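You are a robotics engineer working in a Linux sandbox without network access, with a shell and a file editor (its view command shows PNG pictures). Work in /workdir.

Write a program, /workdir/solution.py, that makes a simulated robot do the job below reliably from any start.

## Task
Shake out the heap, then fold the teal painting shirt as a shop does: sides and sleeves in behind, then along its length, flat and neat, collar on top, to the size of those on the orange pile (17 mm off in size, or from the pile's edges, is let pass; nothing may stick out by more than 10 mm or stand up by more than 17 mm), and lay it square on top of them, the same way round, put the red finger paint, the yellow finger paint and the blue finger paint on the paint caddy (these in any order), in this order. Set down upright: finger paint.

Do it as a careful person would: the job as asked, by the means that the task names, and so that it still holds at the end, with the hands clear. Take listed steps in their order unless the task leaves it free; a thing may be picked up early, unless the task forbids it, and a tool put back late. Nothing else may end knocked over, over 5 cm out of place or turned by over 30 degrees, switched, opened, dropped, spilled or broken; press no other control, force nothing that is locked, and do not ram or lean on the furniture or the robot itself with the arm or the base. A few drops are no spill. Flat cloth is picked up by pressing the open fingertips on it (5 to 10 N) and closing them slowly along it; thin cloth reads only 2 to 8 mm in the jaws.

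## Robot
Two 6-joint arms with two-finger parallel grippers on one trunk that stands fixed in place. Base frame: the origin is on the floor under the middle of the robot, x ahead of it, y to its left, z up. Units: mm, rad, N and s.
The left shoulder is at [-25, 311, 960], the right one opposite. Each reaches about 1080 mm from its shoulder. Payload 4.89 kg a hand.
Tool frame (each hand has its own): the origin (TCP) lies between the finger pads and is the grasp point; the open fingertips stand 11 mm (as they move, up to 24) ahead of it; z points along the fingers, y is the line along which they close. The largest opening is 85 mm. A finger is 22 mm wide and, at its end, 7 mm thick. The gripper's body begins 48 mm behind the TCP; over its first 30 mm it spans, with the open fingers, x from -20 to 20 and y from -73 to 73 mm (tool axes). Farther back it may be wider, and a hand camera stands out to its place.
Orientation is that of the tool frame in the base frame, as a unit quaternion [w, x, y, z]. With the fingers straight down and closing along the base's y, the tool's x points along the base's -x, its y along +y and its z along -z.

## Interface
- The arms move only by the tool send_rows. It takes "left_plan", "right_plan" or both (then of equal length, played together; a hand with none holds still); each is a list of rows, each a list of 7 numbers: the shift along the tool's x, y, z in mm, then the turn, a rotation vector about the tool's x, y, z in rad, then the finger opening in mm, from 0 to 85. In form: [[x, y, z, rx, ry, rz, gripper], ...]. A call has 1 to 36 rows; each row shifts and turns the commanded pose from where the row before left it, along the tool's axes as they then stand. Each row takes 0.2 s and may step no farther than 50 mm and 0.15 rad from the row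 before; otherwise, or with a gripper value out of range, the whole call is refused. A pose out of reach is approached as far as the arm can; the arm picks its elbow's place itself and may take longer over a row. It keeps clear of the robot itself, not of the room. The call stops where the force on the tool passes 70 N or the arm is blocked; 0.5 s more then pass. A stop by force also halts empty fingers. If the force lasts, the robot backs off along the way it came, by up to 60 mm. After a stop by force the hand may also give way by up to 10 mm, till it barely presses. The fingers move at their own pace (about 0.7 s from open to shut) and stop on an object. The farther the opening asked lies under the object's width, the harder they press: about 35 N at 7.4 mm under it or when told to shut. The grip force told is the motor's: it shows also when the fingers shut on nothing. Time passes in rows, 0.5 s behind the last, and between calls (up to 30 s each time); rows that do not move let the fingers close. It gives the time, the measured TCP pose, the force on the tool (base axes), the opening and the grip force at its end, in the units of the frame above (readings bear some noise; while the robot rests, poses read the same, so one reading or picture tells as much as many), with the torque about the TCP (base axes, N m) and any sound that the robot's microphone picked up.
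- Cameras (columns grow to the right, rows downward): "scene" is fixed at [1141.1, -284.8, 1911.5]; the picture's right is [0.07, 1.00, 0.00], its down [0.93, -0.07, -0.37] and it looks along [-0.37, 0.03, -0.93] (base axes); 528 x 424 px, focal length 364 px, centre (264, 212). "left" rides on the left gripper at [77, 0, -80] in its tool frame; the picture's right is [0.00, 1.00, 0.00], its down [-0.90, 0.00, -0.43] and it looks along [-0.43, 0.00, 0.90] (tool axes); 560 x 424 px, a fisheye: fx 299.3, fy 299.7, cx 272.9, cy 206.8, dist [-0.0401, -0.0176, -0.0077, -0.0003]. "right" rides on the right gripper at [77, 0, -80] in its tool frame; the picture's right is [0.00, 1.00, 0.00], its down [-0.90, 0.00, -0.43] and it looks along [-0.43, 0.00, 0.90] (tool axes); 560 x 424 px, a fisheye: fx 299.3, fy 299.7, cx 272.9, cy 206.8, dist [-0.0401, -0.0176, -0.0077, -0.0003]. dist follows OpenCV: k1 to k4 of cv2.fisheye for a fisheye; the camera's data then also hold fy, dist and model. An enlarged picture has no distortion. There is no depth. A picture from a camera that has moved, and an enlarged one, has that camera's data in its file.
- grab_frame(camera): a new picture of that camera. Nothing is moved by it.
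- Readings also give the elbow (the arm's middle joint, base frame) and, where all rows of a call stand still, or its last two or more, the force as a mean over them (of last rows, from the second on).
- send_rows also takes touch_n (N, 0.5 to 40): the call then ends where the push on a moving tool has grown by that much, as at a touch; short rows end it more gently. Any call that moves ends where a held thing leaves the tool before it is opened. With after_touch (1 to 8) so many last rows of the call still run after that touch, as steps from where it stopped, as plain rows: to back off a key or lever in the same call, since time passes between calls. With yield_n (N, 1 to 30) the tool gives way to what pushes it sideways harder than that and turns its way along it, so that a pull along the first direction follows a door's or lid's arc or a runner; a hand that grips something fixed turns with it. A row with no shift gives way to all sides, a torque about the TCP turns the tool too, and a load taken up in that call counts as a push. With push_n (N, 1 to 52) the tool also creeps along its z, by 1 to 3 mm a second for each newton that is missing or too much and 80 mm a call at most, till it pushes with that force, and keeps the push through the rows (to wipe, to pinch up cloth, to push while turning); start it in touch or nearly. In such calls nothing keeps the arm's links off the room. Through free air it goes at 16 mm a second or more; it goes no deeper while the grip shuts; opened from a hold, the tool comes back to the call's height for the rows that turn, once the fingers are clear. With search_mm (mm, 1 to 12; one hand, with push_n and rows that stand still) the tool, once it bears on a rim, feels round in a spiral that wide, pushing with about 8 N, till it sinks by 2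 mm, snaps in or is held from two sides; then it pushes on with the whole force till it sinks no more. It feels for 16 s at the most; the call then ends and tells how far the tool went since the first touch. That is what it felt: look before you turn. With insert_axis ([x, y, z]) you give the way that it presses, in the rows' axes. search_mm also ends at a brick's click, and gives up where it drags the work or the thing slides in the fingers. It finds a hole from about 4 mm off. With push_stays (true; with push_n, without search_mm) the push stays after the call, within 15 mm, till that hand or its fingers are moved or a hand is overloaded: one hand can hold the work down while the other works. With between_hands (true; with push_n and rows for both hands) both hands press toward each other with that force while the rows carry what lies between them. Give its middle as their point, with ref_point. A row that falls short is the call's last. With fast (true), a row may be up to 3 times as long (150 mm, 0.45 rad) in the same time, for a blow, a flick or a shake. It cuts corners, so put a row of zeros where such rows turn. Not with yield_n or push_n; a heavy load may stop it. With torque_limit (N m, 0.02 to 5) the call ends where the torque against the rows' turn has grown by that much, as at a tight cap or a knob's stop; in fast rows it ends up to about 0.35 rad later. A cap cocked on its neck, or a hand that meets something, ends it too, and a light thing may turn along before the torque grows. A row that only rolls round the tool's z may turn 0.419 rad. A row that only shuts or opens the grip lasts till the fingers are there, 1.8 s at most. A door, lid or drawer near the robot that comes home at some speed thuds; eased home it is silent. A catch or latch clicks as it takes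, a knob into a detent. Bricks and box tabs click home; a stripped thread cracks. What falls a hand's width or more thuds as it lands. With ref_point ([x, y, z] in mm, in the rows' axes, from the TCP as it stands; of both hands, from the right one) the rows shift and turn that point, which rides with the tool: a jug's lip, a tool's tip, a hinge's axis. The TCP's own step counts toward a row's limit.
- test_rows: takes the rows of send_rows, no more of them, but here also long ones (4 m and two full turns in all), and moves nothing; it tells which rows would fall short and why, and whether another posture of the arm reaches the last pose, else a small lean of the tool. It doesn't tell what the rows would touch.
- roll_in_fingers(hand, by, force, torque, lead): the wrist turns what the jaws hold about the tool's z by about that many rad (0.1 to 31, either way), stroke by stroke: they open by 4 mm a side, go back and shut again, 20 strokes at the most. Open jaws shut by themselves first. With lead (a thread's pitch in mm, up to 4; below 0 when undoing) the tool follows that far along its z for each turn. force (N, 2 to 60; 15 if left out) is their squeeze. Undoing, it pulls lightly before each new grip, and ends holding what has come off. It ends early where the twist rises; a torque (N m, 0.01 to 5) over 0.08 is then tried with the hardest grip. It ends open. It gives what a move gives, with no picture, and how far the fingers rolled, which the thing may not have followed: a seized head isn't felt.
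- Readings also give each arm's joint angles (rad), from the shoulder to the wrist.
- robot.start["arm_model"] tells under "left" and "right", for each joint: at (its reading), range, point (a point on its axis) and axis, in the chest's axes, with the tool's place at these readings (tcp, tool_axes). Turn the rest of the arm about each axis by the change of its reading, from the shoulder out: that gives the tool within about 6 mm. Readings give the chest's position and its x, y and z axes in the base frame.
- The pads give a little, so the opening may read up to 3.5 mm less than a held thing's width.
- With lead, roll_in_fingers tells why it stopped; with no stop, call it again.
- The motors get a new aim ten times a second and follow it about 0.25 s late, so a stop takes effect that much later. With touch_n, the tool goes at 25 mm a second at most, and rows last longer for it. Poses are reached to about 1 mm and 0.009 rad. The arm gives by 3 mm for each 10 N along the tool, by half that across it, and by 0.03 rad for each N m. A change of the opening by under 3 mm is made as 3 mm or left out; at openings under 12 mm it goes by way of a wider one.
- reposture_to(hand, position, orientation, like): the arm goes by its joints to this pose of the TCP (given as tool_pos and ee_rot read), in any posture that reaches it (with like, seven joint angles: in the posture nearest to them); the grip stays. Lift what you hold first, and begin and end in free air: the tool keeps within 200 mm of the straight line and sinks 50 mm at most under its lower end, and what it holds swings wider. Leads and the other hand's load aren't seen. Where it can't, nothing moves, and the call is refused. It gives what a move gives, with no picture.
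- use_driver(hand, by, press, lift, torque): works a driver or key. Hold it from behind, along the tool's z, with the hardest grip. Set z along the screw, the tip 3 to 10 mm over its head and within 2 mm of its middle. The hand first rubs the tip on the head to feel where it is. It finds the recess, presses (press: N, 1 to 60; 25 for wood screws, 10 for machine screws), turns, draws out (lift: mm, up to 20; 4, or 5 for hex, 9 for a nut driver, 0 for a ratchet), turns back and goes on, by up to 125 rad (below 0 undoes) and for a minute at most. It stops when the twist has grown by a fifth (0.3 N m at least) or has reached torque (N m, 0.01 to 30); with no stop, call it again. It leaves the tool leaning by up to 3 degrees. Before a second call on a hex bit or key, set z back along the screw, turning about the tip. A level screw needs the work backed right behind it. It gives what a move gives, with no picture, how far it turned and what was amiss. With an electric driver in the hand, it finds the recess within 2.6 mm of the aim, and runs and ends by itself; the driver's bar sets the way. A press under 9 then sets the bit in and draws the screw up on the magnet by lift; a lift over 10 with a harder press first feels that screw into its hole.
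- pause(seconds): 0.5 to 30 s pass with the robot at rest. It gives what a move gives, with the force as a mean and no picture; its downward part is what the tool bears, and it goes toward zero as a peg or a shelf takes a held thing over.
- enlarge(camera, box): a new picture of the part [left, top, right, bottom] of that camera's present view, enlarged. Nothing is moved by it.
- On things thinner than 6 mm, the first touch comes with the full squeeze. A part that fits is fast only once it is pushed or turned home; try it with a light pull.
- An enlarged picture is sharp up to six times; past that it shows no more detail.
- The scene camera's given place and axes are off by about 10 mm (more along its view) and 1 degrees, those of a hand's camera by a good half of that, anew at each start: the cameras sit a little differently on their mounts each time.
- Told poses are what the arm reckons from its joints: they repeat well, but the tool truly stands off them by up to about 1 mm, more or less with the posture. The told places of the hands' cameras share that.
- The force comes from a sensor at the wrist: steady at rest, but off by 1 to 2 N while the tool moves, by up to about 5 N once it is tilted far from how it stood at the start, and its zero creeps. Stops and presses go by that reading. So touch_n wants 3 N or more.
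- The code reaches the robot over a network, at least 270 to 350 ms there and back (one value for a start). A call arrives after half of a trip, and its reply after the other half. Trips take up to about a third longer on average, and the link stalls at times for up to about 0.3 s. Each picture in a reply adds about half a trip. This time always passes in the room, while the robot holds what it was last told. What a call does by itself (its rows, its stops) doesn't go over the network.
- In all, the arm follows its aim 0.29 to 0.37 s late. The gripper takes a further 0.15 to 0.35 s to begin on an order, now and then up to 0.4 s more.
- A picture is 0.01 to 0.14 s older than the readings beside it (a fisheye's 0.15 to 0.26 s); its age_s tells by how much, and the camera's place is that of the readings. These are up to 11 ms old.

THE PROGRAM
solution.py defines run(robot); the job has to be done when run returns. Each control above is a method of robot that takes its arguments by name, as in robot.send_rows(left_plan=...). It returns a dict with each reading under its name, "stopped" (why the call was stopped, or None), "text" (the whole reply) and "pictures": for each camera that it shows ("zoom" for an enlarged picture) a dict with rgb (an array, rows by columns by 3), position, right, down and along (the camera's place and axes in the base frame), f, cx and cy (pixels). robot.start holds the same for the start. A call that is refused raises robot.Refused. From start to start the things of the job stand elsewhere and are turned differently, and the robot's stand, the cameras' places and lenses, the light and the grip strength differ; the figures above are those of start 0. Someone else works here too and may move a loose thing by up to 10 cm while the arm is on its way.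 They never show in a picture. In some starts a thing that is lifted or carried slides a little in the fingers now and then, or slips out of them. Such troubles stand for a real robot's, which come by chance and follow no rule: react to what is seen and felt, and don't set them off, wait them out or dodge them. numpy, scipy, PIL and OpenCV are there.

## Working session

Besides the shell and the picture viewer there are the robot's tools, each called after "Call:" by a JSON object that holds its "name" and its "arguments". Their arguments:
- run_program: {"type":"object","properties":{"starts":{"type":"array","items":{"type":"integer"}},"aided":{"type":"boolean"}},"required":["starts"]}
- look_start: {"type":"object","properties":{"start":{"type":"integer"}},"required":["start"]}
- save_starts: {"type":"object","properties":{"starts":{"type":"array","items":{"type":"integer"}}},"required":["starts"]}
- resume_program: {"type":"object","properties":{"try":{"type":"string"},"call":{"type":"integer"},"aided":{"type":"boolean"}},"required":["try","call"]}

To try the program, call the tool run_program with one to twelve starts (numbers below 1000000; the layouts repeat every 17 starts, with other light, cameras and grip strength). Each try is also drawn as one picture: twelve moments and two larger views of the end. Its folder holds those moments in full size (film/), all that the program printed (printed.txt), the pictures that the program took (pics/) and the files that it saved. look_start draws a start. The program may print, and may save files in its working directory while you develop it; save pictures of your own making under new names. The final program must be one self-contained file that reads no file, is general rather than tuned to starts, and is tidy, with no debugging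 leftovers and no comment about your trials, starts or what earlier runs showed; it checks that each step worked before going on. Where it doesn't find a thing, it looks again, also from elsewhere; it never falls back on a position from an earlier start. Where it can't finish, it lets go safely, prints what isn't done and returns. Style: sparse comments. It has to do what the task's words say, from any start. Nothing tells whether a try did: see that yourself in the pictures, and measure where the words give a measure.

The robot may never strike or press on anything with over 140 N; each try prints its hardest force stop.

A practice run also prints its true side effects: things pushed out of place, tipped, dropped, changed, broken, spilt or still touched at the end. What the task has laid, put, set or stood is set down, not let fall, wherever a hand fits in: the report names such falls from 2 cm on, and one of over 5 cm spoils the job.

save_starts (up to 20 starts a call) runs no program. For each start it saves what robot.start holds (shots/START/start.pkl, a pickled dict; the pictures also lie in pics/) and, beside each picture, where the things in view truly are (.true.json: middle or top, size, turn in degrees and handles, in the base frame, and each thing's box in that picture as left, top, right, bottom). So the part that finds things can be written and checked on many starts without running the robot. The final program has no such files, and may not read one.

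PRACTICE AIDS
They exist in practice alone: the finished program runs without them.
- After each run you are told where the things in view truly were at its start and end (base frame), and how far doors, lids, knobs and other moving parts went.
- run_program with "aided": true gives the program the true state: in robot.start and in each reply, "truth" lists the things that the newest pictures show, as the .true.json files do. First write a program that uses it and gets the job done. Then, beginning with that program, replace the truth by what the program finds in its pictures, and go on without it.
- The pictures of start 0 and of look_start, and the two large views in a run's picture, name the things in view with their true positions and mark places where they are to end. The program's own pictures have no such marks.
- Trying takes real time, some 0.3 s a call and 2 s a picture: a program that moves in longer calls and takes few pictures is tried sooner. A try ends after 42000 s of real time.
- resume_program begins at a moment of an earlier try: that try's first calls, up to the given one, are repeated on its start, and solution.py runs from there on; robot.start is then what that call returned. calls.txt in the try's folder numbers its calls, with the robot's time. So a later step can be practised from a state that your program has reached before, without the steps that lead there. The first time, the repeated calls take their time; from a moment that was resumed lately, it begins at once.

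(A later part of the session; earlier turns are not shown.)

```bash
cd /workdir && (time python3 dev/an.py 34,35,36,41 - 0.5) 2>&1 | tail -55; for r in runs/03[456]_* runs/041_*; do echo -n "$(basename $r) L$(( ${r##*start} % 17 )) "; grep -h "LAID\|LAY \|ahead" $r/log.txt | tr -s ' ' | tr '\n' ';' | cut -c1-170; echo; done | tail -26
```

```text
272  | w [168,168,171] h0h1t2t3n [51,111,23,123,82] top 778 | x -113..109 222x189 82/-84 88/-91 97/-90 tips 79 n 5 top 824 med 813
273  | w [170,166,171] h0h1t2t3n [56,115,30,127,85] top 774 | x -113..113 226x204 89/-82 95/-94 100/-104 tips 56 n 9 top 817 med 810
274  | w [166,164,174] h0h1t2t3n [60,115,32,129,81] top 779 | x -111..105 216x190 87/-78 89/-88 88/-96 tips 69 n -8 top 824 med 811
275  | w [162,166,173] h0h1t2t3n [55,113,25,134,76] top 783 | x -111..119 230x197 84/-76 90/-86 101/-95 tips 73 n -1 top 820 med 809
276  | w [168,163,173] h0h1t2t3n [47,122,22,139,88] top 764 | x -110..115 225x192 84/-76 87/-90 91/-98 tips 77 n -3 top 820 med 809
277  | w [164,162,174] h0h1t2t3n [62,111,17,123,90] top 769 | x -112..109 221x197 80/-80 88/-89 96/-100 tips 52 n -14 top 823 med 812
278  | w [162,166,175] h0h1t2t3n [39,112,11,115,81] top 775 | x -111..115 226x199 81/-82 98/-83 101/-91 tips 91 n 1 top 818 med 810
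279  | w [164,163,163] h0h1t2t3n [50,104,17,145,87] top 766 | x -112..111 223x191 78/-78 90/-88 97/-92 tips 86 n -2 top 821 med 811
281  | w [166,169,171] h0h1t2t3n [53,102,29,132,74] top 773 | x -112..111 223x197 87/-84 90/-87 101/-96 tips 69 n 7 top 823 med 810
284  | w [163,165,159] h0h1t2t3n [61,98,22,119,78] top 773 | x -109..111 220x184 81/-78 88/-87 93/-89 tips 79 n -2 top 825 med 812
285  | w [170,167,171] h0h1t2t3n [68,126,25,113,89] top 769 | x -110..110 220x185 84/-79 90/-88 79/-95 tips 71 n -1 top 831 med 813
288  | w [166,165,168] h0h1t2t3n [50,112,23,136,88] top 769 | x -116..111 227x195 77/-84 86/-93 86/-104 tips 75 n -11 top 830 med 816
290  | w [167,165,163] h0h1t2t3n [45,102,20,143,86] top 766 | x -116..113 229x203 81/-83 90/-98 94/-106 tips 65 n -10 top 819 med 808
291  | w [165,165,170] h0h1t2t3n [46,110,31,141,83] top 769 | x -118..108 226x191 79/-80 85/-93 82/-100 tips 81 n -3 top 822 med 810
292  | w [156,161,159] h0h1t2t3n [34,91,14,133,73] top 782 | x -114..118 232x193 88/-74 90/-81 100/-93 tips 84 n 9 top 818 med 810
293  | w [168,165,171] h0h1t2t3n [48,119,24,152,85] top 769 | x -114..115 229x199 77/-77 84/-94 92/-106 tips 71 n -4 top 820 med 809
295  | w [169,171,171] h0h1t2t3n [54,107,28,125,85] top 777 | x -109..122 231x191 87/-82 92/-87 96/-93 tips 77 n 3 top 820 med 811
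296  | w [168,165,160] h0h1t2t3n [63,89,20,131,89] top 771 | x -111..109 220x199 80/-78 83/-95 83/-112 tips 81 n -16 top 826 med 813
302  | w [169,170,183] h0h1t2t3n [59,123,27,135,89] top 770 | x -115..122 237x193 82/-87 91/-91 97/-94 tips 73 n -1 top 824 med 807
305  | w [162,162,162] h0h1t2t3n [51,97,12,128,85] top 767 | x -114..114 228x193 76/-81 90/-89 97/-95 tips 72 n -6 top 821 med 811
307  | w [169,168,170] h0h1t2t3n [62,112,27,145,79] top 773 | x -112..112 224x190 84/-80 94/-87 99/-89 tips 71 n 4 top 826 med 812
313  | w [170,168,172] h0h1t2t3n [53,122,27,133,93] top 770 | x -114..112 226x192 84/-80 89/-90 97/-95 tips 78 n -0 top 819 med 810
319  | w [165,164,167] h0h1t2t3n [56,99,26,116,74] top 773 | x -110..113 223x202 92/-79 102/-79 111/-91 tips 50 n 9 top 826 med 815
322  | w [165,161,173] h0h1t2t3n [51,118,33,126,89] top 766 | x -115..113 228x193 76/-82 91/-96 87/-101 tips 57 n -15 top 828 med 810
323  | w [160,164,161] h0h1t2t3n [47,107,23,109,70] top 776 | x -112..113 225x197 84/-75 85/-91 88/-105 tips 77 n -10 top 817 med 808
324  | w [170,166,170] h0h1t2t3n [72,113,32,129,89] top 768 | x -115..116 231x211 80/-76 92/-91 107/-103 tips 40 n 3 top 818 med 809
325  | w [170,168,164] h0h1t2t3n [57,102,32,133,89] top 779 | x -111..114 225x195 89/-76 93/-82 99/-94 tips 69 n 5 top 821 med 812
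327  | w [170,169,177] h0h1t2t3n [50,133,24,140,87] top 766 | x -121..103 224x206 82/-78 96/-92 100/-102 tips 58 n 3 top 822 med 807 TROUBLE not on the caddy: yellow
328  | w [162,168,176] h0h1t2t3n [49,107,31,118,87] top 769 | x -116..108 224x202 90/-83 97/-97 102/-96 tips 19 n 2 top 820 med 808
330  | w [171,164,162] h0h1t2t3n [51,105,22,136,87] top 766 | x -116..116 232x217 83/-77 97/-92 111/-106 tips 37 n 0 top 825 med 807
333  | w [165,163,164] h0h1t2t3n [52,103,23,115,90] top 777 | x -113..118 231x197 87/-75 94/-85 101/-92 tips 72 n 4 top 822 med 811
336  | w [177,169,174] h0h1t2t3n [44,103,29,125,96] top 771 | x -112..125 237x214 85/-80 95/-94 106/-106 tips 47 n 5 top 819 med 806
338  | w [159,161,169] h0h1t2t3n [40,100,14,126,76] top 770 | x -117..108 225x203 81/-77 90/-93 95/-103 tips 70 n -7 top 816 med 808
339  | w [172,169,170] h0h1t2t3n [45,118,29,141,82] top 766 | x -119..107 226x217 88/-79 108/-97 97/-102 tips 43 n 8 top 829 med 810
353  | w [175,167,157] h0h1t2t3n [44,99,34,146,87] top 776 | x -110..111 221x206 92/-71 94/-89 105/-101 tips 57 n 1 top 822 med 809
356  | w [168,165,170] h0h1t2t3n [52,111,23,134,89] top 767 | x -114..120 234x209 82/-76 100/-93 102/-103 tips 42 n -3 top 825 med 808
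374  | w [167,167,176] h0h1t2t3n [36,121,25,105,84] top 772 | x -113..117 230x201 85/-82 94/-91 105/-93 tips 51 n 4 top 817 med 805
375  | w [169,160,161] h0h1t2t3n [54,111,29,134,84] top 774 | x -112..116 228x203 81/-74 87/-88 97/-102 tips 69 n -5 top 818 med 810
376  TROUBLE the shirt does not come open
377  | w [165,169,173] h0h1t2t3n [64,114,15,133,91] top 773 | x -105..128 233x206 88/-83 102/-90 103/-100 tips 20 n 16 top 823 med 806
378  | w [163,168,176] h0h1t2t3n [57,134,24,139,84] top 766 | x -114..109 223x201 77/-81 85/-95 95/-105 tips 11 n -16 top 821 med 809
381  | w [169,167,158] h0h1t2t3n [56,94,25,143,83] top 779 | x -112..118 230x201 85/-80 90/-92 98/-99 tips 69 n 2 top 819 med 808
383  | w [169,166,168] h0h1t2t3n [54,123,29,125,91] top 780 | x -115..118 233x202 84/-79 94/-87 98/-101 tips 64 n 4 top 823 med 808
384  | w [166,164,162] h0h1t2t3n [63,98,31,131,82] top 776 | x -112..119 231x210 85/-71 93/-86 102/-103 tips 70 n 3 top 819 med 808
385  | w [161,163,155] h0h1t2t3n [33,77,26,107,76] top 777 | x -112..121 233x203 84/-78 96/-88 100/-99 tips 56 n 18 top 820 med 810
387  | w [174,167,172] h0h1t2t3n [48,117,35,118,93] top 771 | x -117..120 237x219 86/-83 94/-100 105/-111 tips 14 n -4 top 816 med 806
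389  | w [165,165,164] h0h1t2t3n [56,106,35,133,91] top 774 | x -110..118 228x196 84/-80 88/-88 97/-96 tips 50 n -7 top 819 med 809
390  | w [163,163,162] h0h1t2t3n [47,99,18,124,83] top 765 | x -115..103 218x206 80/-75 95/-92 94/-107 tips 71 n 1 top 835 med 812

real	1m33.883s
user	1m30.988s
sys	0m1.748s

036_start356 L16  LAY 4 0.04; ahead 32 pitch 1.1; LAID 105 -93 far 119 top 826.0; LAY -2 0.056; ahead 44 pitch 1.1; LAID 102 -104 far 116 top 825.0; LAID 103 -106 far 119 top 825.0;

041_start374 L0  ahead 104 pitch 0.5; LAID 107 -85 far 115 top 820.0; ahead -15 pitch 1.0; LAID 107 -92 far 115 top 819.0; ahead -15 pitch 1.0; LAID 103 -96 far 117 top 817.0; LAID 104 -

041_start375 L1  ahead 64 pitch 1.1; LAID 83 -107 far 106 top 826.0; ahead -15 pitch 1.0; LAID 91 -105 far 110 top 820.0; ahead -15 pitch 1.0; LAID 97 -105 far 114 top 818.0; LAID 97 -10

041_start376 L2 
041_start377 L3  ahead 104 pitch 1.3; LAID 102 -100 far 119 top 826.0; ahead -15 pitch 1.0; LAID 102 -108 far 116 top 826.0; ahead -15 pitch 1.0; LAID 101 -105 far 118 top 826.0; LAID 99

041_start378 L4  ahead 64 pitch 1.1; LAID 96 -96 far 105 top 821.0; ahead -15 pitch 1.0; LAID 83 -114 far 102 top 823.0; ahead -15 pitch 1.0; LAID 95 -105 far 104 top 818.0; LAID 96 -106

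041_start381 L7  ahead 60 pitch 1.1; LAID 93 -99 far 113 top 822.0; ahead -15 pitch 1.0; LAID 101 -95 far 114 top 822.0; ahead -15 pitch 1.0; LAID 99 -101 far 114 top 819.0; LAID 100 -10

041_start383 L9  ahead 104 pitch 0.9; LAID 100 -93 far 117 top 822.0; ahead -15 pitch 1.0; LAID 95 -104 far 116 top 822.0; ahead -15 pitch 1.0; LAID 98 -102 far 116 top 823.0; LAID 99 -1

041_start384 L10  ahead 104 pitch 0.7; LAID 98 -94 far 111 top 822.0; ahead -15 pitch 1.0; LAID 94 -114 far 115 top 820.0; ahead -15 pitch 1.0; LAID 100 -109 far 113 top 819.0; LAID 100 -

041_start385 L11  ahead 104 pitch 0.5; LAID 100 -94 far 113 top 824.0; ahead -15 pitch 1.0; LAID 98 -105 far 114 top 821.0; ahead -15 pitch 1.0; LAID 100 -102 far 117 top 820.0; LAID 98 -

041_start387 L13  ahead 76 pitch 1.1; LAID 105 -104 far 118 top 815.0; ahead -15 pitch 1.0; LAID 97 -121 far 121 top 815.0; ahead -15 pitch 1.0; LAID 105 -113 far 120 top 815.0; LAID 106 

041_start389 L15  ahead 104 pitch 0.9; LAID 90 -92 far 114 top 821.0; ahead -15 pitch 1.0; LAID 100 -90 far 114 top 818.0; ahead -15 pitch 1.0; LAID 97 -97 far 115 top 818.0; LAID 97 -98 

041_start390 L16  ahead 24 pitch 1.1; LAID 100 -90 far 106 top 830.0; ahead -15 pitch 1.0; LAID 90 -109 far 103 top 833.0; ahead -15 pitch 1.0; LAID 97 -107 far 102 top 835.0; LAID 97 -10
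```

```bash
cd /workdir && for r in runs/038_* runs/043_*; do echo "$(basename $r) L$(( ${r##*start} % 17 )) $(head -1 $r/printed.txt | cut -c18-75) $(wc -l < $r/calls.txt)"; done; for r in runs/036_* runs/041_* runs/042_*; do echo "$(basename $r) L$(( ${r##*start} % 17 )) $(grep -h 'LAID' $r/log.txt | head -1)"; done; diff <(sed -n '/def pinch_middle/,/def check_on_pile/p' runs/034_start272/solution.py) <(sed -n '/def pinch_middle/,/def check_on_pile/p' solution.py) | head -120
```

```text
038_start357 L0 measures 230 x 203 mm and lies within 17 mm of the pile's  113
038_start358 L1 measures 228 x 200 mm and lies within 11 mm of the pile's  127
038_start359 L2 measures 215 x 193 mm and lies within 16 mm of the pile's  128
038_start360 L3 measures 223 x 191 mm and lies within 8 mm of the pile's e 118
038_start361 L4 measures 228 x 203 mm and lies within 7 mm of the pile's e 115
038_start362 L5 measures 229 x 200 mm and lies within 6 mm of the pile's e 113
038_start363 L6 measures 230 x 202 mm and lies within 13 mm of the pile's  123
038_start364 L7 measures 232 x 199 mm and lies within 8 mm of the pile's e 116
038_start365 L8 measures 223 x 195 mm and lies within 5 mm of the pile's e 121
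038_start366 L9 measures 232 x 190 mm and lies within 5 mm of the pile's e 115
038_start367 L10 measures 226 x 200 mm and lies within 10 mm of the pile's  114
038_start368 L11 t does not lie as it should. Not done: fold the sides in;  39
043_start521 L11 measures 225 x 192 mm and lies within 8 mm of the pile's e 113
043_start522 L12 measures 231 x 210 mm and lies within 12 mm of the pile's  120
043_start523 L13 measures 232 x 205 mm and lies within 14 mm of the pile's  115
043_start524 L14 measures 225 x 189 mm and lies within 3 mm of the pile's e 129
043_start525 L15 measures 226 x 195 mm and lies within 5 mm of the pile's e 122
043_start526 L16 measures 229 x 196 mm and lies within 12 mm of the pile's  114
043_start527 L0 measures 225 x 194 mm and lies within 7 mm of the pile's e 115
043_start528 L1 measures 231 x 197 mm and lies within 10 mm of the pile's  116
043_start529 L2 measures 227 x 196 mm and lies within 7 mm of the pile's e 115
043_start530 L3 measures 231 x 207 mm and lies within 16 mm of the pile's  117
043_start531 L4 measures 228 x 199 mm and lies within 10 mm of the pile's  133
043_start532 L5 measures 237 x 209 mm and lies within 15 mm of the pile's  127
036_start323 L0   LAID 87 -97 far 105 top 822.0
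036_start324 L1   LAID 105 -99 far 114 top 818.0
036_start325 L2   LAID 103 -87 far 109 top 824.0
036_start327 L4   LAID 88 -112 far 105 top 819.0
036_start328 L5   LAID 97 -83 far 104 top 823.0
036_start330 L7   LAID 103 -111 far 115 top 827.0
036_start333 L10   LAID 99 -85 far 114 top 829.0
036_start336 L13   LAID 104 -98 far 119 top 820.0
036_start338 L15   LAID 84 -111 far 110 top 823.0
036_start339 L16   LAID 108 -90 far 101 top 834.0
036_start353 L13   LAID 96 -103 far 104 top 825.0
036_start356 L16   LAID 105 -93 far 119 top 826.0
041_start374 L0   LAID 107 -85 far 115 top 820.0
041_start375 L1   LAID 83 -107 far 106 top 826.0
041_start376 L2 
041_start377 L3   LAID 102 -100 far 119 top 826.0
041_start378 L4   LAID 96 -96 far 105 top 821.0
041_start381 L7   LAID 93 -99 far 113 top 822.0
041_start383 L9   LAID 100 -93 far 117 top 822.0
041_start384 L10   LAID 98 -94 far 111 top 822.0
041_start385 L11   LAID 100 -94 far 113 top 824.0
041_start387 L13   LAID 105 -104 far 118 top 815.0
041_start389 L15   LAID 90 -92 far 114 top 821.0
041_start390 L16   LAID 100 -90 far 106 top 830.0
042_start392 L1   LAID 98 -100 far 106 top 825.0 [71,77,51,45,87]
042_start393 L2   LAID 88 -111 far 111 top 824.0 [57,61,47,34,94]
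042_start395 L4   LAID 99 -95 far 113 top 824.0 [63,78,48,36,102]
042_start398 L7   LAID 96 -94 far 110 top 823.0 [63,72,47,41,84]
042_start404 L13   LAID 92 -103 far 114 top 822.0 [79,75,56,46,101]
042_start407 L16   LAID 88 -96 far 109 top 823.0 [61,74,41,36,91]
042_start409 L1   LAID 97 -98 far 114 top 820.0 [59,68,61,54,104]
042_start415 L7   LAID 86 -96 far 114 top 820.0 [65,77,45,31,103]
042_start424 L16   LAID 89 -102 far 105 top 828.0 [75,85,47,35,89]
042_start441 L16   LAID 89 -100 far 111 top 824.0 [82,62,53,37,96]
042_start458 L16   LAID 102 -92 far 112 top 819.0 [74,59,59,47,100]
042_start475 L16   LAID 92 -101 far 111 top 827.0 [61,82,59,40,94]
9c9
<         a, b = crossing(mask, grid, centre + (((outline(mask, grid) - centre) @ u).max() - 225) * u, v)
---
>         a, b = crossing(mask, grid, centre + (((outline(mask, grid) - centre) @ u).max() - FOLDED[0]) * u, v)
13c13
<         leans = (25, -35) if joints("right", table.pile + [50, -60, 230], aim(table.facing, 1.1))[1] < 0 else (20, -20)
---
>         leans = (25, -35) if table.reach_left() < 0 else (20, -20)
16,17c16,17
<     def fold_onto_pile(self):
<         """Lifts the strip by its middle, so that it hangs doubled, and lays it on the pile, collar first."""
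---
>     def lay_on_pile(self, lift, pose, aside, splay):
>         """Lifts the doubled strip and lays it down collar first, that much aside; gives the holds that lift it again."""
19,21d18
<         self.take(self.pinch_middle)
<         start, pose = self.hands.rigid(azimuth(self.along))
<         u = heading(table.facing)
24c21,22
<             return hold(table.pile + x * u + (8 + height) * UP, table.facing, 3, rows, pitch, self.splay)
---
>             place = table.pile + rz(table.facing) @ [x, aside * min(1, (height - 14) / 180), 8 + height]
>             return hold(place, table.facing, 3, rows, pitch, splay)
27c25
<             return min(spare(hand, *pose(over(x, 228, 0, pitch), hand, False)) for hand in HANDS)
---
>             return min(spare(hand, *pose(over(x, 231, 0, pitch), hand, False)) for hand in HANDS)
32,33c30,31
<         short = max(0, 96 - ahead)
<         toss = 0.8 * short + short ** 2 / 60
---
>         short = 104 - ahead
>         toss = 0.9 * short + short ** 3 / 6600
35,37c33
<         keys = [start, hold(start[:3] + [0, 15, 60], start[3] - 0.05, 3, 2), hold(start[:3] + [10, 75, 220], start[3] - 0.35, 3, 5, 0, self.splay),
<                 hold(start[:3] + [40, 170, 300], 0.4, 3, 7, 0.15, self.splay), over(ahead - swing + back - 15, 255, 9, pitch),
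<                 over(ahead - swing + back, 236, 2, pitch)]
---
>         keys = lift + [over(ahead - swing + back - 15, 258, 9, pitch), over(ahead - swing + back, 239, 2, pitch)]
40,43c36,69
<         keys = [keys[-1], over(ahead - swing, 234, 2, pitch), over(ahead, 228, 2, pitch),
<                 over(ahead - 3, 196 - swing / 7, 1, pitch), over(-14, 108, 6, max(0.7, pitch)),
<                 over(-75, 40, 4, 1.0), over(-98, 14, 3, 1.0)]
<         self.hands.release(self.carry(keys, 1, pose), 20, -34 * u + 18 * UP)
---
>         keys = [keys[-1], over(ahead - swing, 237, 2, pitch), over(ahead, 231, 2, pitch), over(ahead - 3, 92 + ahead, 1, pitch),
>                 over(-15, 109, max(3, ahead // 17), max(0.7, pitch)), over(-77, 40, 4, 1.0), over(-100, 14, 3, 1.0)]
>         self.go(*(path.wait(1) for path in self.carry(keys, 1, pose)), fast=short > 0)
>         return [keys[-1], over(-77, 50, 2, 1.0), over(-15, 125, 4, max(0.7, pitch)), over(ahead - 20, 225, 5, pitch)]
> 
>     def on_pile(self):
>         """The shirt's outline in the pile's axes."""
>         table = self.table
>         picture, grid = table.look(table.pile, 220, PILE_TOP + 24)
>         mask = shirt_mask(picture, grid)
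>         if mask is None:
>             raise Trouble("the shirt is not on the pile")
>         return ((outline(opened(mask, 4), grid) - table.pile) @ rz(table.facing))[:, :2]
> 
>     def fold_onto_pile(self):
>         """Lifts the strip by its middle, so that it hangs doubled, and lays it on the pile."""
>         self.take(self.pinch_middle)
>         start, pose = self.hands.rigid(azimuth(self.along))
>         # The collar drifts right under a stretched right arm and on a pile that is turned to the left.
>         aside = np.clip(4 - self.table.reach_left() / 22 + 12 * self.table.facing, -4, 6)
>         # Turning the hands toward each other keeps the hanging sides closed; too much of it pleats them.
>         splay = 0.045
>         lift = [start, hold(start[:3] + [0, 15, 60], start[3] - 0.05, 3, 2),
>                 hold(start[:3] + [10, 75, 220], start[3] - 0.35, 3, 5, 0, splay), hold(start[:3] + [40, 170, 300], 0.4, 3, 7, 0.15, splay)]
>         lift = self.lay_on_pile(lift, pose, aside, splay)
>         rim = self.on_pile()
>         shoulders = rim[np.abs(rim[:, 0] - 65) < 20, 1]
>         left, right = shoulders.max(initial=0), shoulders.min(initial=0)
>         skew, wide = np.clip([(left + right) / 2, left - right - FOLDED[1]], -20, 20)
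>         off = max(abs(skew) + abs(wide) / 2, FOLDED[0] / 2 - rim[:, 0].max())
>         # Laying it again widens it, which helps only where it lies too narrow or off the pile's edges.
>         if wide < -6 or off > max(14, wide + 6):
>             self.lay_on_pile(lift, pose, aside - 1.2 * skew, splay + (wide + 6) / 600)
>         self.hands.release(self.rig.paths(), 20, -34 * heading(self.table.facing) + 18 * UP)
```

```bash
cd /workdir && python3 - <<'P'
from PIL import Image
ims=[Image.open(f'runs/043_start{s}/film.png').crop((70,600,570,1000)) for s in (522,530,532,521)]
import numpy as np
out=[]
for im in ims:
    a=np.array(im.convert('RGB')).astype(int); m=(a[...,1]>a[...,0]+30)&(a[...,2]>a[...,0]+25)&(a[...,2]<150)&(abs(a[...,1]-a[...,2])<20)
    ys,xs=np.nonzero(m); cx,cy=int(np.median(xs)),int(np.median(ys))
    out.append(np.array(im.crop((cx-60,cy-60,cx+60,cy+60)).resize((360,360),Image.LANCZOS).convert('RGB')))
Image.fromarray(np.concatenate(out,1)).save('pics/w43.png')
P
```

```text
(no output)
```

View /workdir/pics/st.png

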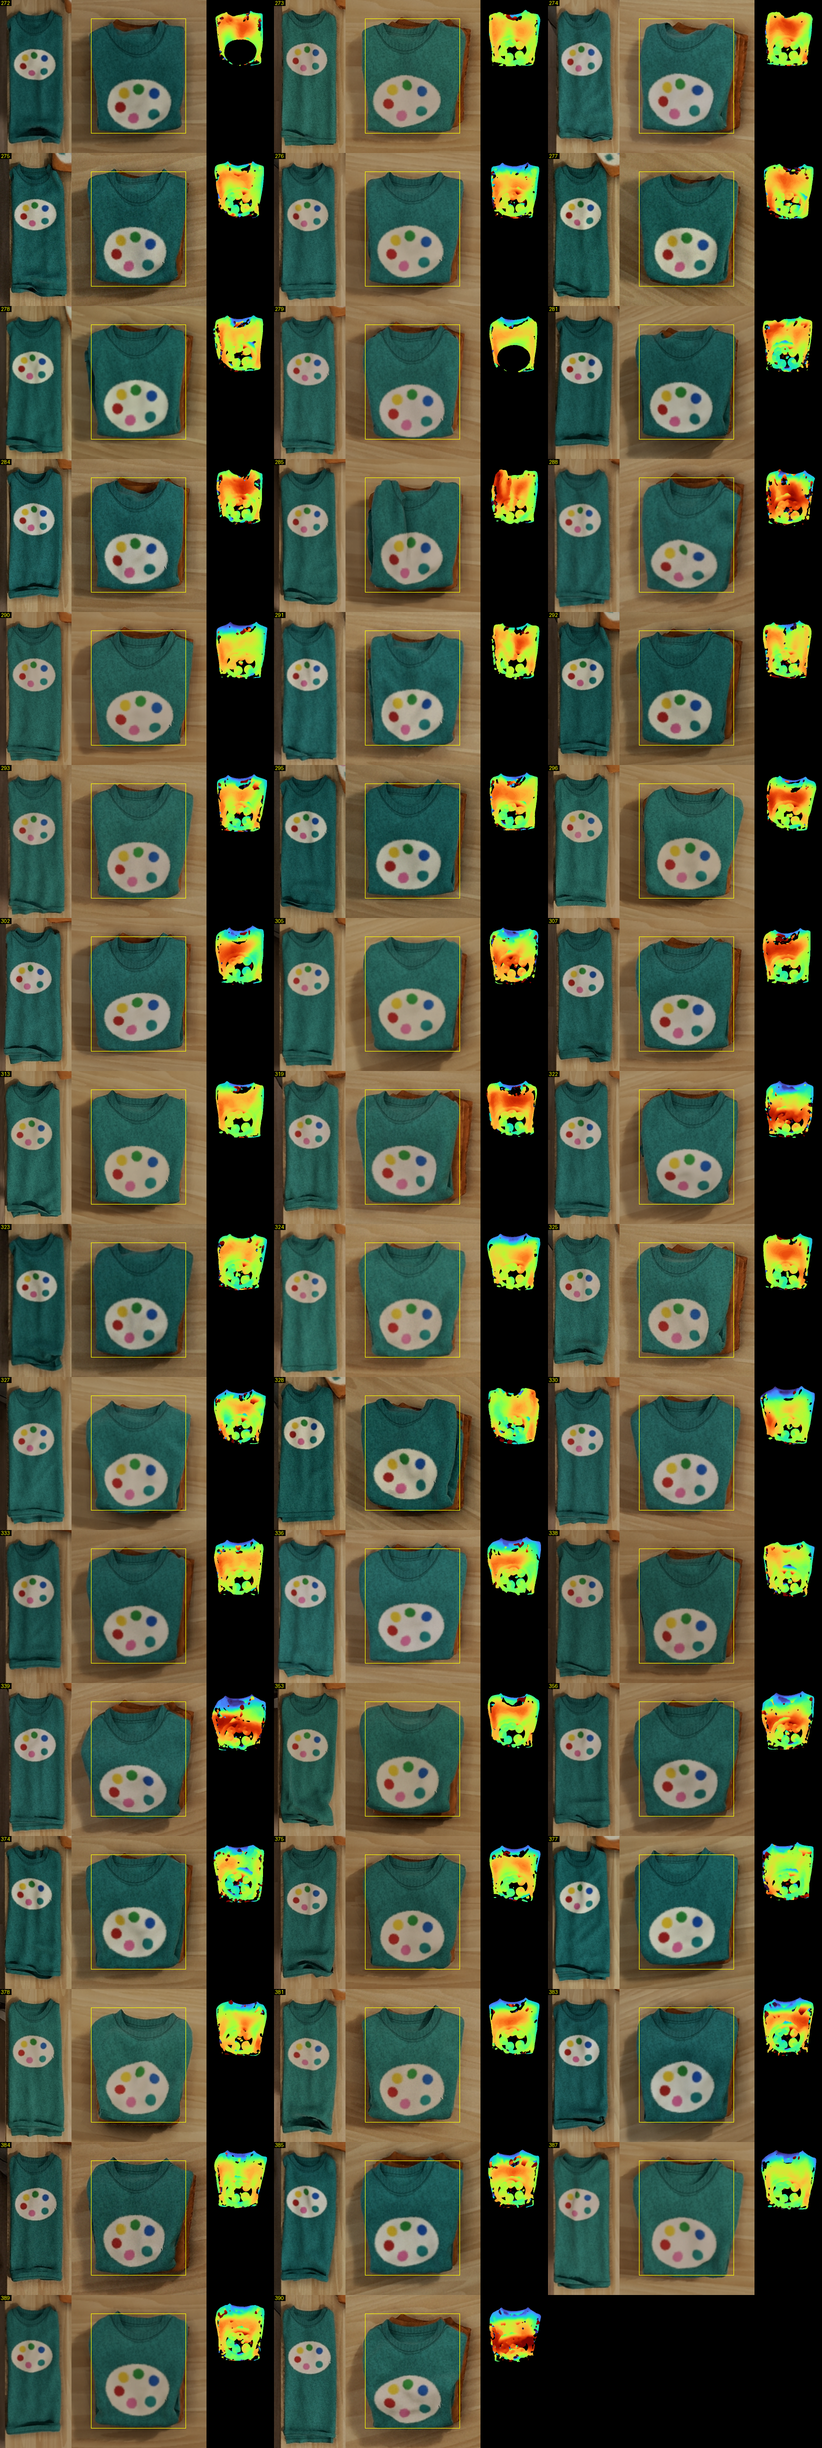

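```bash
cd /workdir && for r in 029_start170 030_start187 031_start204 032_start238 033_start255; do echo "## $r"; grep -A4 "keys = \[over(-50, 370, 0)" runs/$r/solution.py | cut -c1-170; grep -A6 "^def variant" runs/$r/solution.py | tail -7 | cut -c1-200 | grep -v "^def run\|rig = \|try:\|variant(s, lay\|for name\|check_on"; done; python3 dev/an.py 30,31,32 - 0.3 | sed 's/h0h1t2t3n//' | cut -c1-150
```

```text
## 029_start170
        keys = [over(-50, 370, 0), over(-45, 205, 6), over(232, 205, 10), over(210, 170, 3, 0.4), over(172, 125, 4, 0.9),
                over(135 - k, 80, 4, 1.3), over(100 - k, 54, 3, 1.3), over(45, 42, 4, 1.15), over(18, 16, 3, 0.95)]
        self.hands.release(self.carry(keys), 14, [-20, 0, 20])

    def fold_onto_pile(self):
def variant(s, k):
    s.hem_inset = (42, 48, 48, 42)[k % 4]; log('VAR', s.hem_inset)
## 030_start187
        keys = [over(-50, 370, 0), over(-45, 200, 6), over(218, 200, 10), over(198, 165, 3, 0.4), over(163 + k / 2, 119, 4, 0.9),
                over(129 + k, 75, 4, 1.3), over(96 + k, 52, 3, 1.3), over(45, 42, 4, 1.15), over(18, 16, 3, 0.95)]
        self.hands.release(self.carry(keys), 14, [-20, 0, 20])

    def fold_onto_pile(self):
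def variant(s, k):
    s.stroke = (0, 10)[k % 2]; log('VAR', s.stroke)
        variant(s, int(robot.start['pictures']['scene']['rgb'].sum())); t.survey(); log('edge', t.edge, 'right', round(t.right), 'pile', I(t.pile), round(np.degrees(t.facing), 1))
## 031_start204
        keys = [over(-50, 370, 0), over(-45, 200, 6), over(218 - k, 200, 10), over(198 - k, 165, 3, 0.4), over(168 - 0.7 * k, 119, 4, 0.9),
                over(139 - 0.4 * k, 75, 4, 1.3), over(106 - 0.2 * k, 52, 3, 1.3), over(45, 42, 4, 1.15), over(18, 16, 3, 0.95)]
        self.hands.release(self.carry(keys, 1, pose), 14, [-20, 0, 20])

    def fold_onto_pile(self):
def variant(s, k):
    s.stroke, s.keep = (20, 35)[k % 2], 0.8; log('VAR', s.stroke, s.keep)
        variant(s, int(robot.start['pictures']['scene']['rgb'].sum())); t.survey(); log('edge', t.edge, 'right', round(t.right), 'pile', I(t.pile), round(np.degrees(t.facing), 1))
## 032_start238
        keys = [over(-50, 370, 0), over(-45, 200, 6), over(218 - k, 200, 10), over(198 - k, 165, 3, 0.4), over(168 - 0.7 * k, 119, 4, 0.9),
                over(139 - 0.4 * k, 75, 4, 1.3), over(106 - 0.2 * k, 52, 3, 1.3), over(45, 42, 4, 1.15), over(18, 16, 3, 0.95)]
        self.hands.release(self.carry(keys), 14, [-20, 0, 20])

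    def fold_onto_pile(self):
def variant(s, k):
    s.stroke = (25, 35)[k % 2]; log('VAR', s.stroke)
        variant(s, int(robot.start['pictures']['scene']['rgb'].sum())); t.survey(); log('edge', t.edge, 'right', round(t.right), 'pile', I(t.pile), round(np.degrees(t.facing), 1))
## 033_start255
        keys = [over(-50, 370, 0), over(-45, 200, 6), over(218 - k, 200, 10), over(198 - k, 165, 3, 0.4), over(168 - 0.7 * k, 119, 4, 0.9),
                over(139 - 0.4 * k, 75, 4, 1.3), over(106 - 0.2 * k, 52, 3, 1.3), over(45, 42, 4, 1.15), over(18, 16, 3, 0.95)]
        self.hands.release(self.carry(keys), 14, [-20, 0, 20])

    def fold_onto_pile(self):
def variant(s, k):
    s.spacing, s.splay = {0: (56, 0), 2: (56, 0), 9: (56, 0), 13: (56, 0), 4: (56, .08), 8: (56, .08), 12: (56, .08), 15: (56, .08)}.get(k, (76, .12)); log('VAR', s.spacing, s.splay)
187 0 | w [173,170,167]  [53,103,66,147,65] top 775 | x -108..118 226x204 90/-80 100/-91 110/-94 tips 52 n 26 top 820 med 808
188 0 | w [176,173,178]  [58,133,44,146,88] top 769 | x -113..109 222x213 87/-89 96/-100 99/-110 tips 33 n -3 top 819 med 810
189 0 | w [188,184,189]  [60,156,68,136,86] top 773 | x -115..112 227x225 94/-99 105/-105 110/-112 tips -28 n 17 top 815 med 807
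190 10 | w [168,174,187]  [60,149,39,141,75] top 785 | x -111..127 238x212 84/-83 93/-93 104/-105 tips 31 n 11 top 820 med 808
191 0 | w [179,176,182]  [44,149,37,141,97] top 766 | x -112..112 224x198 93/-82 95/-87 105/-90 tips 22 n -5 top 818 med 809
192 10 | w [164,175,181]  [46,140,38,148,69] top 769 | x -110..109 219x197 87/-88 100/-92 101/-94 tips -4 n 18 top 826 med 810
193 10 | w [182,176,168]  [49,113,50,149,69] top 776 | x -108..127 235x214 96/-84 97/-92 108/-104 tips 39 n 18 top 828 med 806
194 10 | w [173,166,164]  [46,105,29,135,92] top 773 | x -115..114 229x195 78/-82 95/-89 102/-91 tips 75 n 5 top 822 med 810
196 10 | w [174,177,181]  [44,134,47,153,75] top 770 | x -111..113 224x211 85/-86 88/-104 98/-112 tips 28 n 4 top 820 med 807
198 10 | w [177,176,177]  [40,122,53,148,70] top 773 | x -111..111 222x215 86/-92 98/-96 110/-105 tips 39 n 26 top 823 med 811
203 10 | w [178,170,160]  [69,93,42,150,93] top 780 | x -112..109 221x194 87/-80 88/-95 77/-105 tips 74 n -24 top 828 med 816
220 10 | w [182,179,185]  [61,143,52,150,83] top 772 | x -110..115 225x210 92/-80 95/-99 96/-112 tips 54 n -5 top 826 med 810
204 35 0.8 TROUBLE an arm was stopped
205 35 0.8 | w [175,172,173]  [57,114,34,138,95] top 781 | x -108..113 221x203 87/-80 92/-95 98/-104 tips 52 n -20 top 825 med 810
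207 35 0.8 TROUBLE an arm was stopped
209 20 0.8 TROUBLE an arm was stopped
210 20 0.8 TROUBLE an arm was stopped
211 35 0.8 | w [168,168,167]  [77,136,23,134,78] top 768 | x -110..109 219x194 81/-81 87/-91 96/-98 tips 74 n -10 top 820 med 813
212 35 0.8 TROUBLE an arm was stopped
213 35 0.8 TROUBLE an arm was stopped
215 35 0.8 TROUBLE an arm was stopped
216 20 0.8 TROUBLE an arm was stopped
217 20 0.8 | w [160,164,171]  [44,115,16,131,90] top 768 | x -112..113 225x188 77/-83 81/-89 90/-95 tips 84 n -11 top 818 med 810
237 20 0.8 | w [175,170,163]  [67,117,39,136,89] top 774 | x -120..100 220x220 89/-76 113/-93 92/-101 tips 34 n 2 top 831 med 812
238 35 | w [173,170,175]  [53,111,50,130,68] top 776 | x -108..120 228x215 87/-79 97/-94 110/-103 tips 41 n 17 top 818 med 809
239 35 | w [169,168,171]  [65,107,21,134,81] top 766 | x -115..113 228x208 89/-80 103/-90 110/-96 tips 46 n 9 top 821 med 808
240 25 | w [174,170,181]  [44,122,34,145,92] top 768 | x -112..119 231x205 89/-84 87/-98 95/-110 tips 52 n -21 top 822 med 807
241 35 | w [159,165,168]  [60,123,27,128,74] top 779 | x -111..113 224x206 82/-78 97/-87 108/-97 tips 53 n 10 top 822 med 812
242 25 | w [170,165,159]  [55,96,21,130,89] top 779 | x -112..111 223x204 81/-76 88/-92 101/-102 tips 64 n -4 top 823 med 812
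243 25 | w [168,167,169]  [51,117,34,126,75] top 768 | x -110..111 221x209 80/-82 101/-91 108/-97 tips 10 n 10 top 822 med 809
244 35 | w [156,156,155]  [56,71,4,119,75] top 770 | x -111..107 218x191 83/-77 85/-87 90/-98 tips 88 n -2 top 822 med 813
247 25 | w [170,168,171]  [51,97,30,139,73] top 776 | x -109..114 223x186 87/-79 89/-87 93/-91 tips 68 n 7 top 825 med 814
249 25 | w [163,165,174]  [59,125,31,137,69] top 770 | x -107..116 223x194 84/-88 92/-89 102/-92 tips 71 n 19 top 824 med 814
250 35 | w [159,163,159]  [40,74,19,121,64] top 772 | x -107..114 221x190 85/-77 91/-81 99/-88 tips 91 n 11 top 825 med 813
251 35 | w [166,165,158]  [70,109,25,129,90] top 772 | x -109..113 222x201 84/-73 86/-93 85/-110 tips 79 n -17 top 827 med 813
254 25 | w [174,172,174]  [68,141,36,137,95] top 767 | x -115..108 223x205 84/-88 92/-95 87/-109 tips 44 n -24 top 827 med 813
```

```bash
cd /workdir && cat runs/*/log.txt | grep -E "^[0-9]+ send" | sed -E 's/^[0-9]+ send r[0-9]+ t=[0-9.]+ //; s/\|.*//; s/[0-9.]+/N/g' | sort | uniq -c | sort -rn | head -20; grep -l -i "left the\|leaves\|slip\|lost" runs/*/log.txt | head -20
```

```text
  10560 
    275 N send_r rN t=N  
    222 stopped in row N (right hand): the force on the tool changed by as muc
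     57 stopped in row N (right hand): the force on the tool changed by as mu
     21 N send_r rN t=N stopped in row N (right hand): the force on the tool changed 
      9 N send_r rN t=N stopped in row N (left hand): the force on the tool changed  
      8 stopped in row N (right hand): the held thing left the tool; the comma
      8 stopped in row N (left hand): the arm was blocked (forearm on somethi
      3 stopped in row N (left hand): the force on the tool changed by as muc
      2 stopped in row N (left hand): the arm was blocked (arm near the other 
runs/009_start14/log.txt
runs/009_start2/log.txt
runs/017_start73/log.txt
runs/024_start137/log.txt
runs/026_start164/log.txt
runs/029_start170/log.txt
runs/035_start305/log.txt
runs/036_start353/log.txt
```

```bash
cd /workdir && sed -n '/== pick/,$p' runs/041_start374/log.txt | head -40 | cut -c1-170; grep -n "POT_\|CARRY\|CADDY" src/a_geom.py src/d_pots.py | head -20; cat src/d_table.py
```

```text
src/d_pots.py:1:POT_RADIUS, POT_HEIGHT, POT_GRIP, CARRY = 21.0, 52.0, 37.0, TABLE + 140
src/d_pots.py:3:CADDY, CADDY_FLOOR, CADDY_RIM = np.array([130.0, 125.0]), TABLE + 11, TABLE + 36
src/d_pots.py:28:    return bool((np.abs((p - caddy[0]) @ rz(caddy[1]))[:2] < CADDY / 2 - margin).all())
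src/d_pots.py:43:        return (seen - lit * (1 - seen)) @ facing / (np.pi * POT_RADIUS ** 2)
src/d_pots.py:46:        return at(p, floor + POT_HEIGHT / 2 * abs(axis[2]) + POT_RADIUS * np.hypot(*axis[:2]))
src/d_pots.py:62:    floor = CADDY_FLOOR if inside(caddy, seen) else TABLE + 6 * (is_pale(picture.sample(ring)).mean() > 0.4)
src/d_pots.py:84:        score += sum(np.roll(line, round(side * (CADDY[axis] / 2 - 2.5) / step), axis) for side in (1, -1)) / 4
src/d_pots.py:94:            places = at(near, CADDY_RIM) + grid.points @ rz(az).T
class Table:
    """What is known of the table: its near edge and the orange pile."""

    def __init__(self, rig):
        self.rig, self.overview = rig, rig.picture("scene")
        self.edge = self.pile = self.facing = self.rim = self.right = None

    def look(self, centre, half, z=TABLE + 4, step=1.0):
        grid = Map(centre, half, z, step)
        corners = grid.points[::grid.shape[0] - 1, ::grid.shape[1] - 1].reshape(-1, 3)
        return self.rig.close_up(self.overview, corners), grid

    def survey(self):
        """Views the table with all cameras, makes them agree, and finds the edge and the pile."""
        rig = self.rig
        orange = find_orange(self.overview)
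        if orange is None:
            self.stand_back()
            orange = find_orange(rig.picture("scene"))
        if orange is None:
            raise Trouble("the orange pile was not found")
        pile, right = orange.mean(0), orange[:, 1].min()
        edge = find_edge(self.overview, [right - 380, right - 40])
        targets = {"left": at(pile, TABLE) + [-110, 130, 0], "right": np.array([edge + 200, right - 230, TABLE])}
        pictures = [self.look(targets["right"], 330)[0], self.look(targets["left"] + [60, 30, 0], 260)[0]]
        for off, tilt, roll, distance in ((0, 25, 80, 330), (0, 10, 0, 430), (35, 20, -60, 330)):
            paths = []
            for hand, target in targets.items():
                R = aim(outward(hand, target) - SIDE[hand] * rad(off), rad(tilt), -SIDE[hand] * rad(roll))
                paths.append(rig.path(hand).to(viewing(target, R, distance + 40 * (hand == "left")), R, 85).wait(2))
            rig.go(*paths)
            pictures += [rig.picture(hand) for hand in HANDS]
        calibrate(pictures, rig.mounts, Map([880, right - 60], [340, 620], TABLE, 2.0))
        self.edge, self.right, self.pile = find_edge(pictures[0], [right - 380, right - 40]), right, pile
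        self.clear_view()
        if not (self.find_pile() or any(self.find_pile(picture) for picture in pictures if picture.camera == "left")):
            raise Trouble("the orange pile was not found")

    def find_pile(self, picture=None):
        """Looks where the pile was; tells whether its print was seen."""
        picture, grid = picture or self.look(self.pile, 240, PILE_TOP)[0], Map(self.pile, 240, PILE_TOP)
        parts = blobs(opened(is_orange(picture.sample(grid.points)), 4), 8000)
        found = parts and find_print(picture, grid, parts[0])
        if found:
            self.pile, self.facing = found
            self.rim = picture.on_plane(picture.pixels(outline(hull(parts[0]), grid)), PILE_TOP - 12)
            self.right = self.rim[:, 1].min()
        return bool(found)

    def reach_left(self):
        """How much reach the right hand has left over the pile's far half."""
        return joints("right", self.pile + [50, -60, 230], aim(self.facing, 1.1))[1]

    def floor(self, points):
        """The height of what lies under the points."""
        gap = (np.abs((points - self.pile) @ rz(self.facing))[:, :2] - FOLDED / 2).max(1)
        z = TABLE + (PILE_TOP + 8 - TABLE) * np.clip((52 - gap) / 30, 0, 1)
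        return np.where(points[:, 0] > self.edge - 10, z, 0.0)

    def stand_back(self):
        self.rig.go(*(path.to([330, 400 * SIDE[path.hand], 1100], DOWN) for path in self.rig.paths()))

    def clear_view(self, paths=None):
        left, right = paths or self.rig.paths()
        left.to([self.edge - 100, self.right + 130, 960], aim(rad(-60)))
        right.to([self.edge - 70, self.right - 480, 960], aim(rad(100)))
        self.rig.go(left, right)
```

```bash
cd /workdir && for r in 024_start137 026_start164 035_start305 036_start353; do echo "## $r"; grep -B5 -A6 "left the" runs/$r/log.txt | cut -c1-175 | grep -v "^==\|->"; done; for r in 009_start14 009_start2 017_start73 029_start170; do grep -B1 "left the" runs/$r/log.txt | cut -c1-200; done
```

```text
## 024_start137
17 send r6 t=32.4 |r[759,-471,880]F[0,0,0]o66.5
19 send r2 t=36.4 |r[757,-473,842]F[-1,0,0]o66.5
20 send r2 t=39.2 |r[758,-473,797]F[0,0,0]o66.5
21 send r3 t=41.6 |r[758,-473,797]F[0,0,0]o41.7
22 send r2 t=43.4 stopped in row 4 (right hand): the held thing left the tool; the comma|r[758,-473,880]F[0,0,0]o36.4
   SHORT pick [[757, -473, 880]]
23 send r2 t=46.7 |l[542,228,960]F[0,0,0]o85.2|r[573,-382,961]F[0,0,0]o36.4
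pots {'red': ([835, -441, 773], 2), 'yellow': ([829, -535, 772], 0), 'blue': ([763, -467, 772], 0)} caddy [1005, -511, 776] 163
25 send r5 t=54.5 |r[763,-467,880]F[0,0,-1]o66.5
27 send r2 t=58.5 |r[762,-468,842]F[0,-1,0]o66.5
--
42 send r3 t=99.1 |r[828,-537,880]F[0,0,1]o66.0
44 send r2 t=102.8 |r[826,-536,842]F[0,0,1]o66.0
45 send r2 t=105.7 |r[827,-536,797]F[0,0,0]o66.0
46 send r3 t=108.3 |r[827,-536,797]F[0,0,0]o41.7
47 send r2 t=110.1 stopped in row 4 (right hand): the held thing left the tool; the comma|r[827,-536,880]F[0,0,0]o36.4
   SHORT pick [[827, -535, 880]]
48 send r5 t=117.2 |l[542,228,960]F[0,0,0]o85.2|r[572,-382,960]F[0,0,0]o36.4
50 send r8 t=127.9 |r[834,-333,986]F[0,0,-1]o85.2
pots {'red': ([835, -441, 773], 4), 'yellow': ([825, -522, 772], 1), 'blue': ([1021, -537, 780], 1)} caddy [1006, -512, 776] 163
52 send r3 t=132.9 |r[824,-522,880]F[-1,0,0]o66.5
## 026_start164
94 send r6 t=257.5 |r[751,-684,879]F[0,1,1]o66.0
96 send r3 t=262.0 |r[750,-687,842]F[0,0,1]o66.0
97 send r2 t=264.8 |r[750,-687,798]F[0,0,2]o66.0
98 send r3 t=267.3 |r[750,-687,798]F[0,0,4]o41.6
99 send r2 t=269.2 stopped in row 4 (right hand): the held thing left the tool; the comma|r[750,-687,880]F[0,0,1]o36.4
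100 send r2 t=271.4 |l[491,-43,959]F[0,0,0]o84.8|r[522,-651,959]F[0,0,0]o36.4
pots {'red': ([771, -685, 773], 2), 'yellow': ([780, -763, 772], 0), 'blue': ([982, -743, 778], 2)} caddy [954, -715, 776] 169
102 send r5 t=279.6 |r[771,-685,880]F[1,0,1]o66.4
104 send r2 t=283.0 |r[771,-687,843]F[1,0,1]o66.4
105 send r2 t=285.8 |r[770,-687,798]F[1,0,1]o66.4
## 035_start305
97 send r4 t=257.8 |r[826,-517,880]F[0,0,0]o66.4
99 send r3 t=261.6 |r[826,-516,843]F[0,0,0]o66.4
100 send r2 t=264.3 |r[826,-516,798]F[0,0,0]o66.4
101 send r2 t=266.1 |r[826,-516,798]F[0,0,1]o41.6
102 send r2 t=267.8 stopped in row 4 (right hand): the held thing left the tool; the comma|r[826,-516,881]F[0,0,0]o36.4
103 send r6 t=275.5 |l[538,225,960]F[0,0,0]o85.2|r[570,-384,960]F[1,-1,0]o36.4
105 send r8 t=285.9 |r[831,-336,986]F[2,0,0]o85.2
pots {'red': ([869, -436, 772], 0), 'yellow': ([834, -514, 772], 0), 'blue': ([971, -547, 777], 0)} caddy [958, -514, 776] 73
107 send r4 t=290.8 |r[869,-437,880]F[0,1,0]o66.0
109 send r3 t=295.0 |r[866,-437,837]F[1,1,1]o66.0
## 036_start353
103 send r4 t=262.5 |r[809,-416,878]F[1,0,0]o66.3
105 send r2 t=265.7 |r[810,-416,841]F[0,0,0]o66.3
106 send r2 t=268.5 |r[810,-416,796]F[1,0,0]o66.3
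107 send r2 t=270.2 |r[810,-416,796]F[1,0,0]o41.5
108 send r3 t=272.2 stopped in row 4 (right hand): the held thing left the tool; the comma|r[809,-416,879]F[1,0,0]o37.5
109 send r6 t=278.8 |l[542,268,960]F[0,0,0]o84.9|r[572,-342,960]F[0,0,0]o37.2
111 send r8 t=288.5 |r[828,-296,986]F[-1,0,1]o84.9
pots {'red': ([812, -415, 773], 3), 'yellow': ([839, -496, 772], 0), 'blue': ([1035, -489, 777], 0)} caddy [1009, -499, 776] 119
113 send r4 t=293.2 |r[839,-496,880]F[1,0,1]o66.0
115 send r2 t=296.3 |r[839,-496,838]F[0,0,0]o66.0
27 send r25 t=81.9 |l[705,-75,766]F[1,0,5]o2.4|r[683,-361,767]F[2,-1,9]o0.0 T[943,-58,752][654,-57,746][579,-295,724][978,-370,743][764,-383,742] 0.69 780
28 send r20 t=83.7 stopped in row 4 (right hand): the held thing left the tool; the comma|l[690,-73,835]F[0,0,1]o2.0|r[677,-362,834]F[0,0,0]o0.0 T[924,-53,745][687,-65,760][578,-291,719][972,-365,743]
34 send r30 t=107.2 |r[719,-79,772]F[-2,2,14]o42.0 T[708,61,744][660,18,755][662,59,745][850,-35,744][646,-102,742] 0.29 805
35 send r31 t=109.0 stopped in row 1 (right hand): the held thing left the tool; the comma|r[720,-79,776]F[0,-1,5]o2.8 T[704,52,743][661,8,752][660,57,745][851,-35,744][648,-112,742] 0.29 804
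30 send r28 t=51.7 |r[657,40,887]F[-1,2,-1]o60.1 T[558,50,852][638,47,1007][589,24,1320][612,64,871][543,4,1088] 0.09 1333
31 send r23 t=53.5 stopped in row 1 (right hand): the held thing left the tool; the comma|r[657,40,887]F[-1,1,-1]o0.0 T[568,36,851][639,60,1009][589,24,1320][612,69,869][555,-6,1086] 0.09 1333
```

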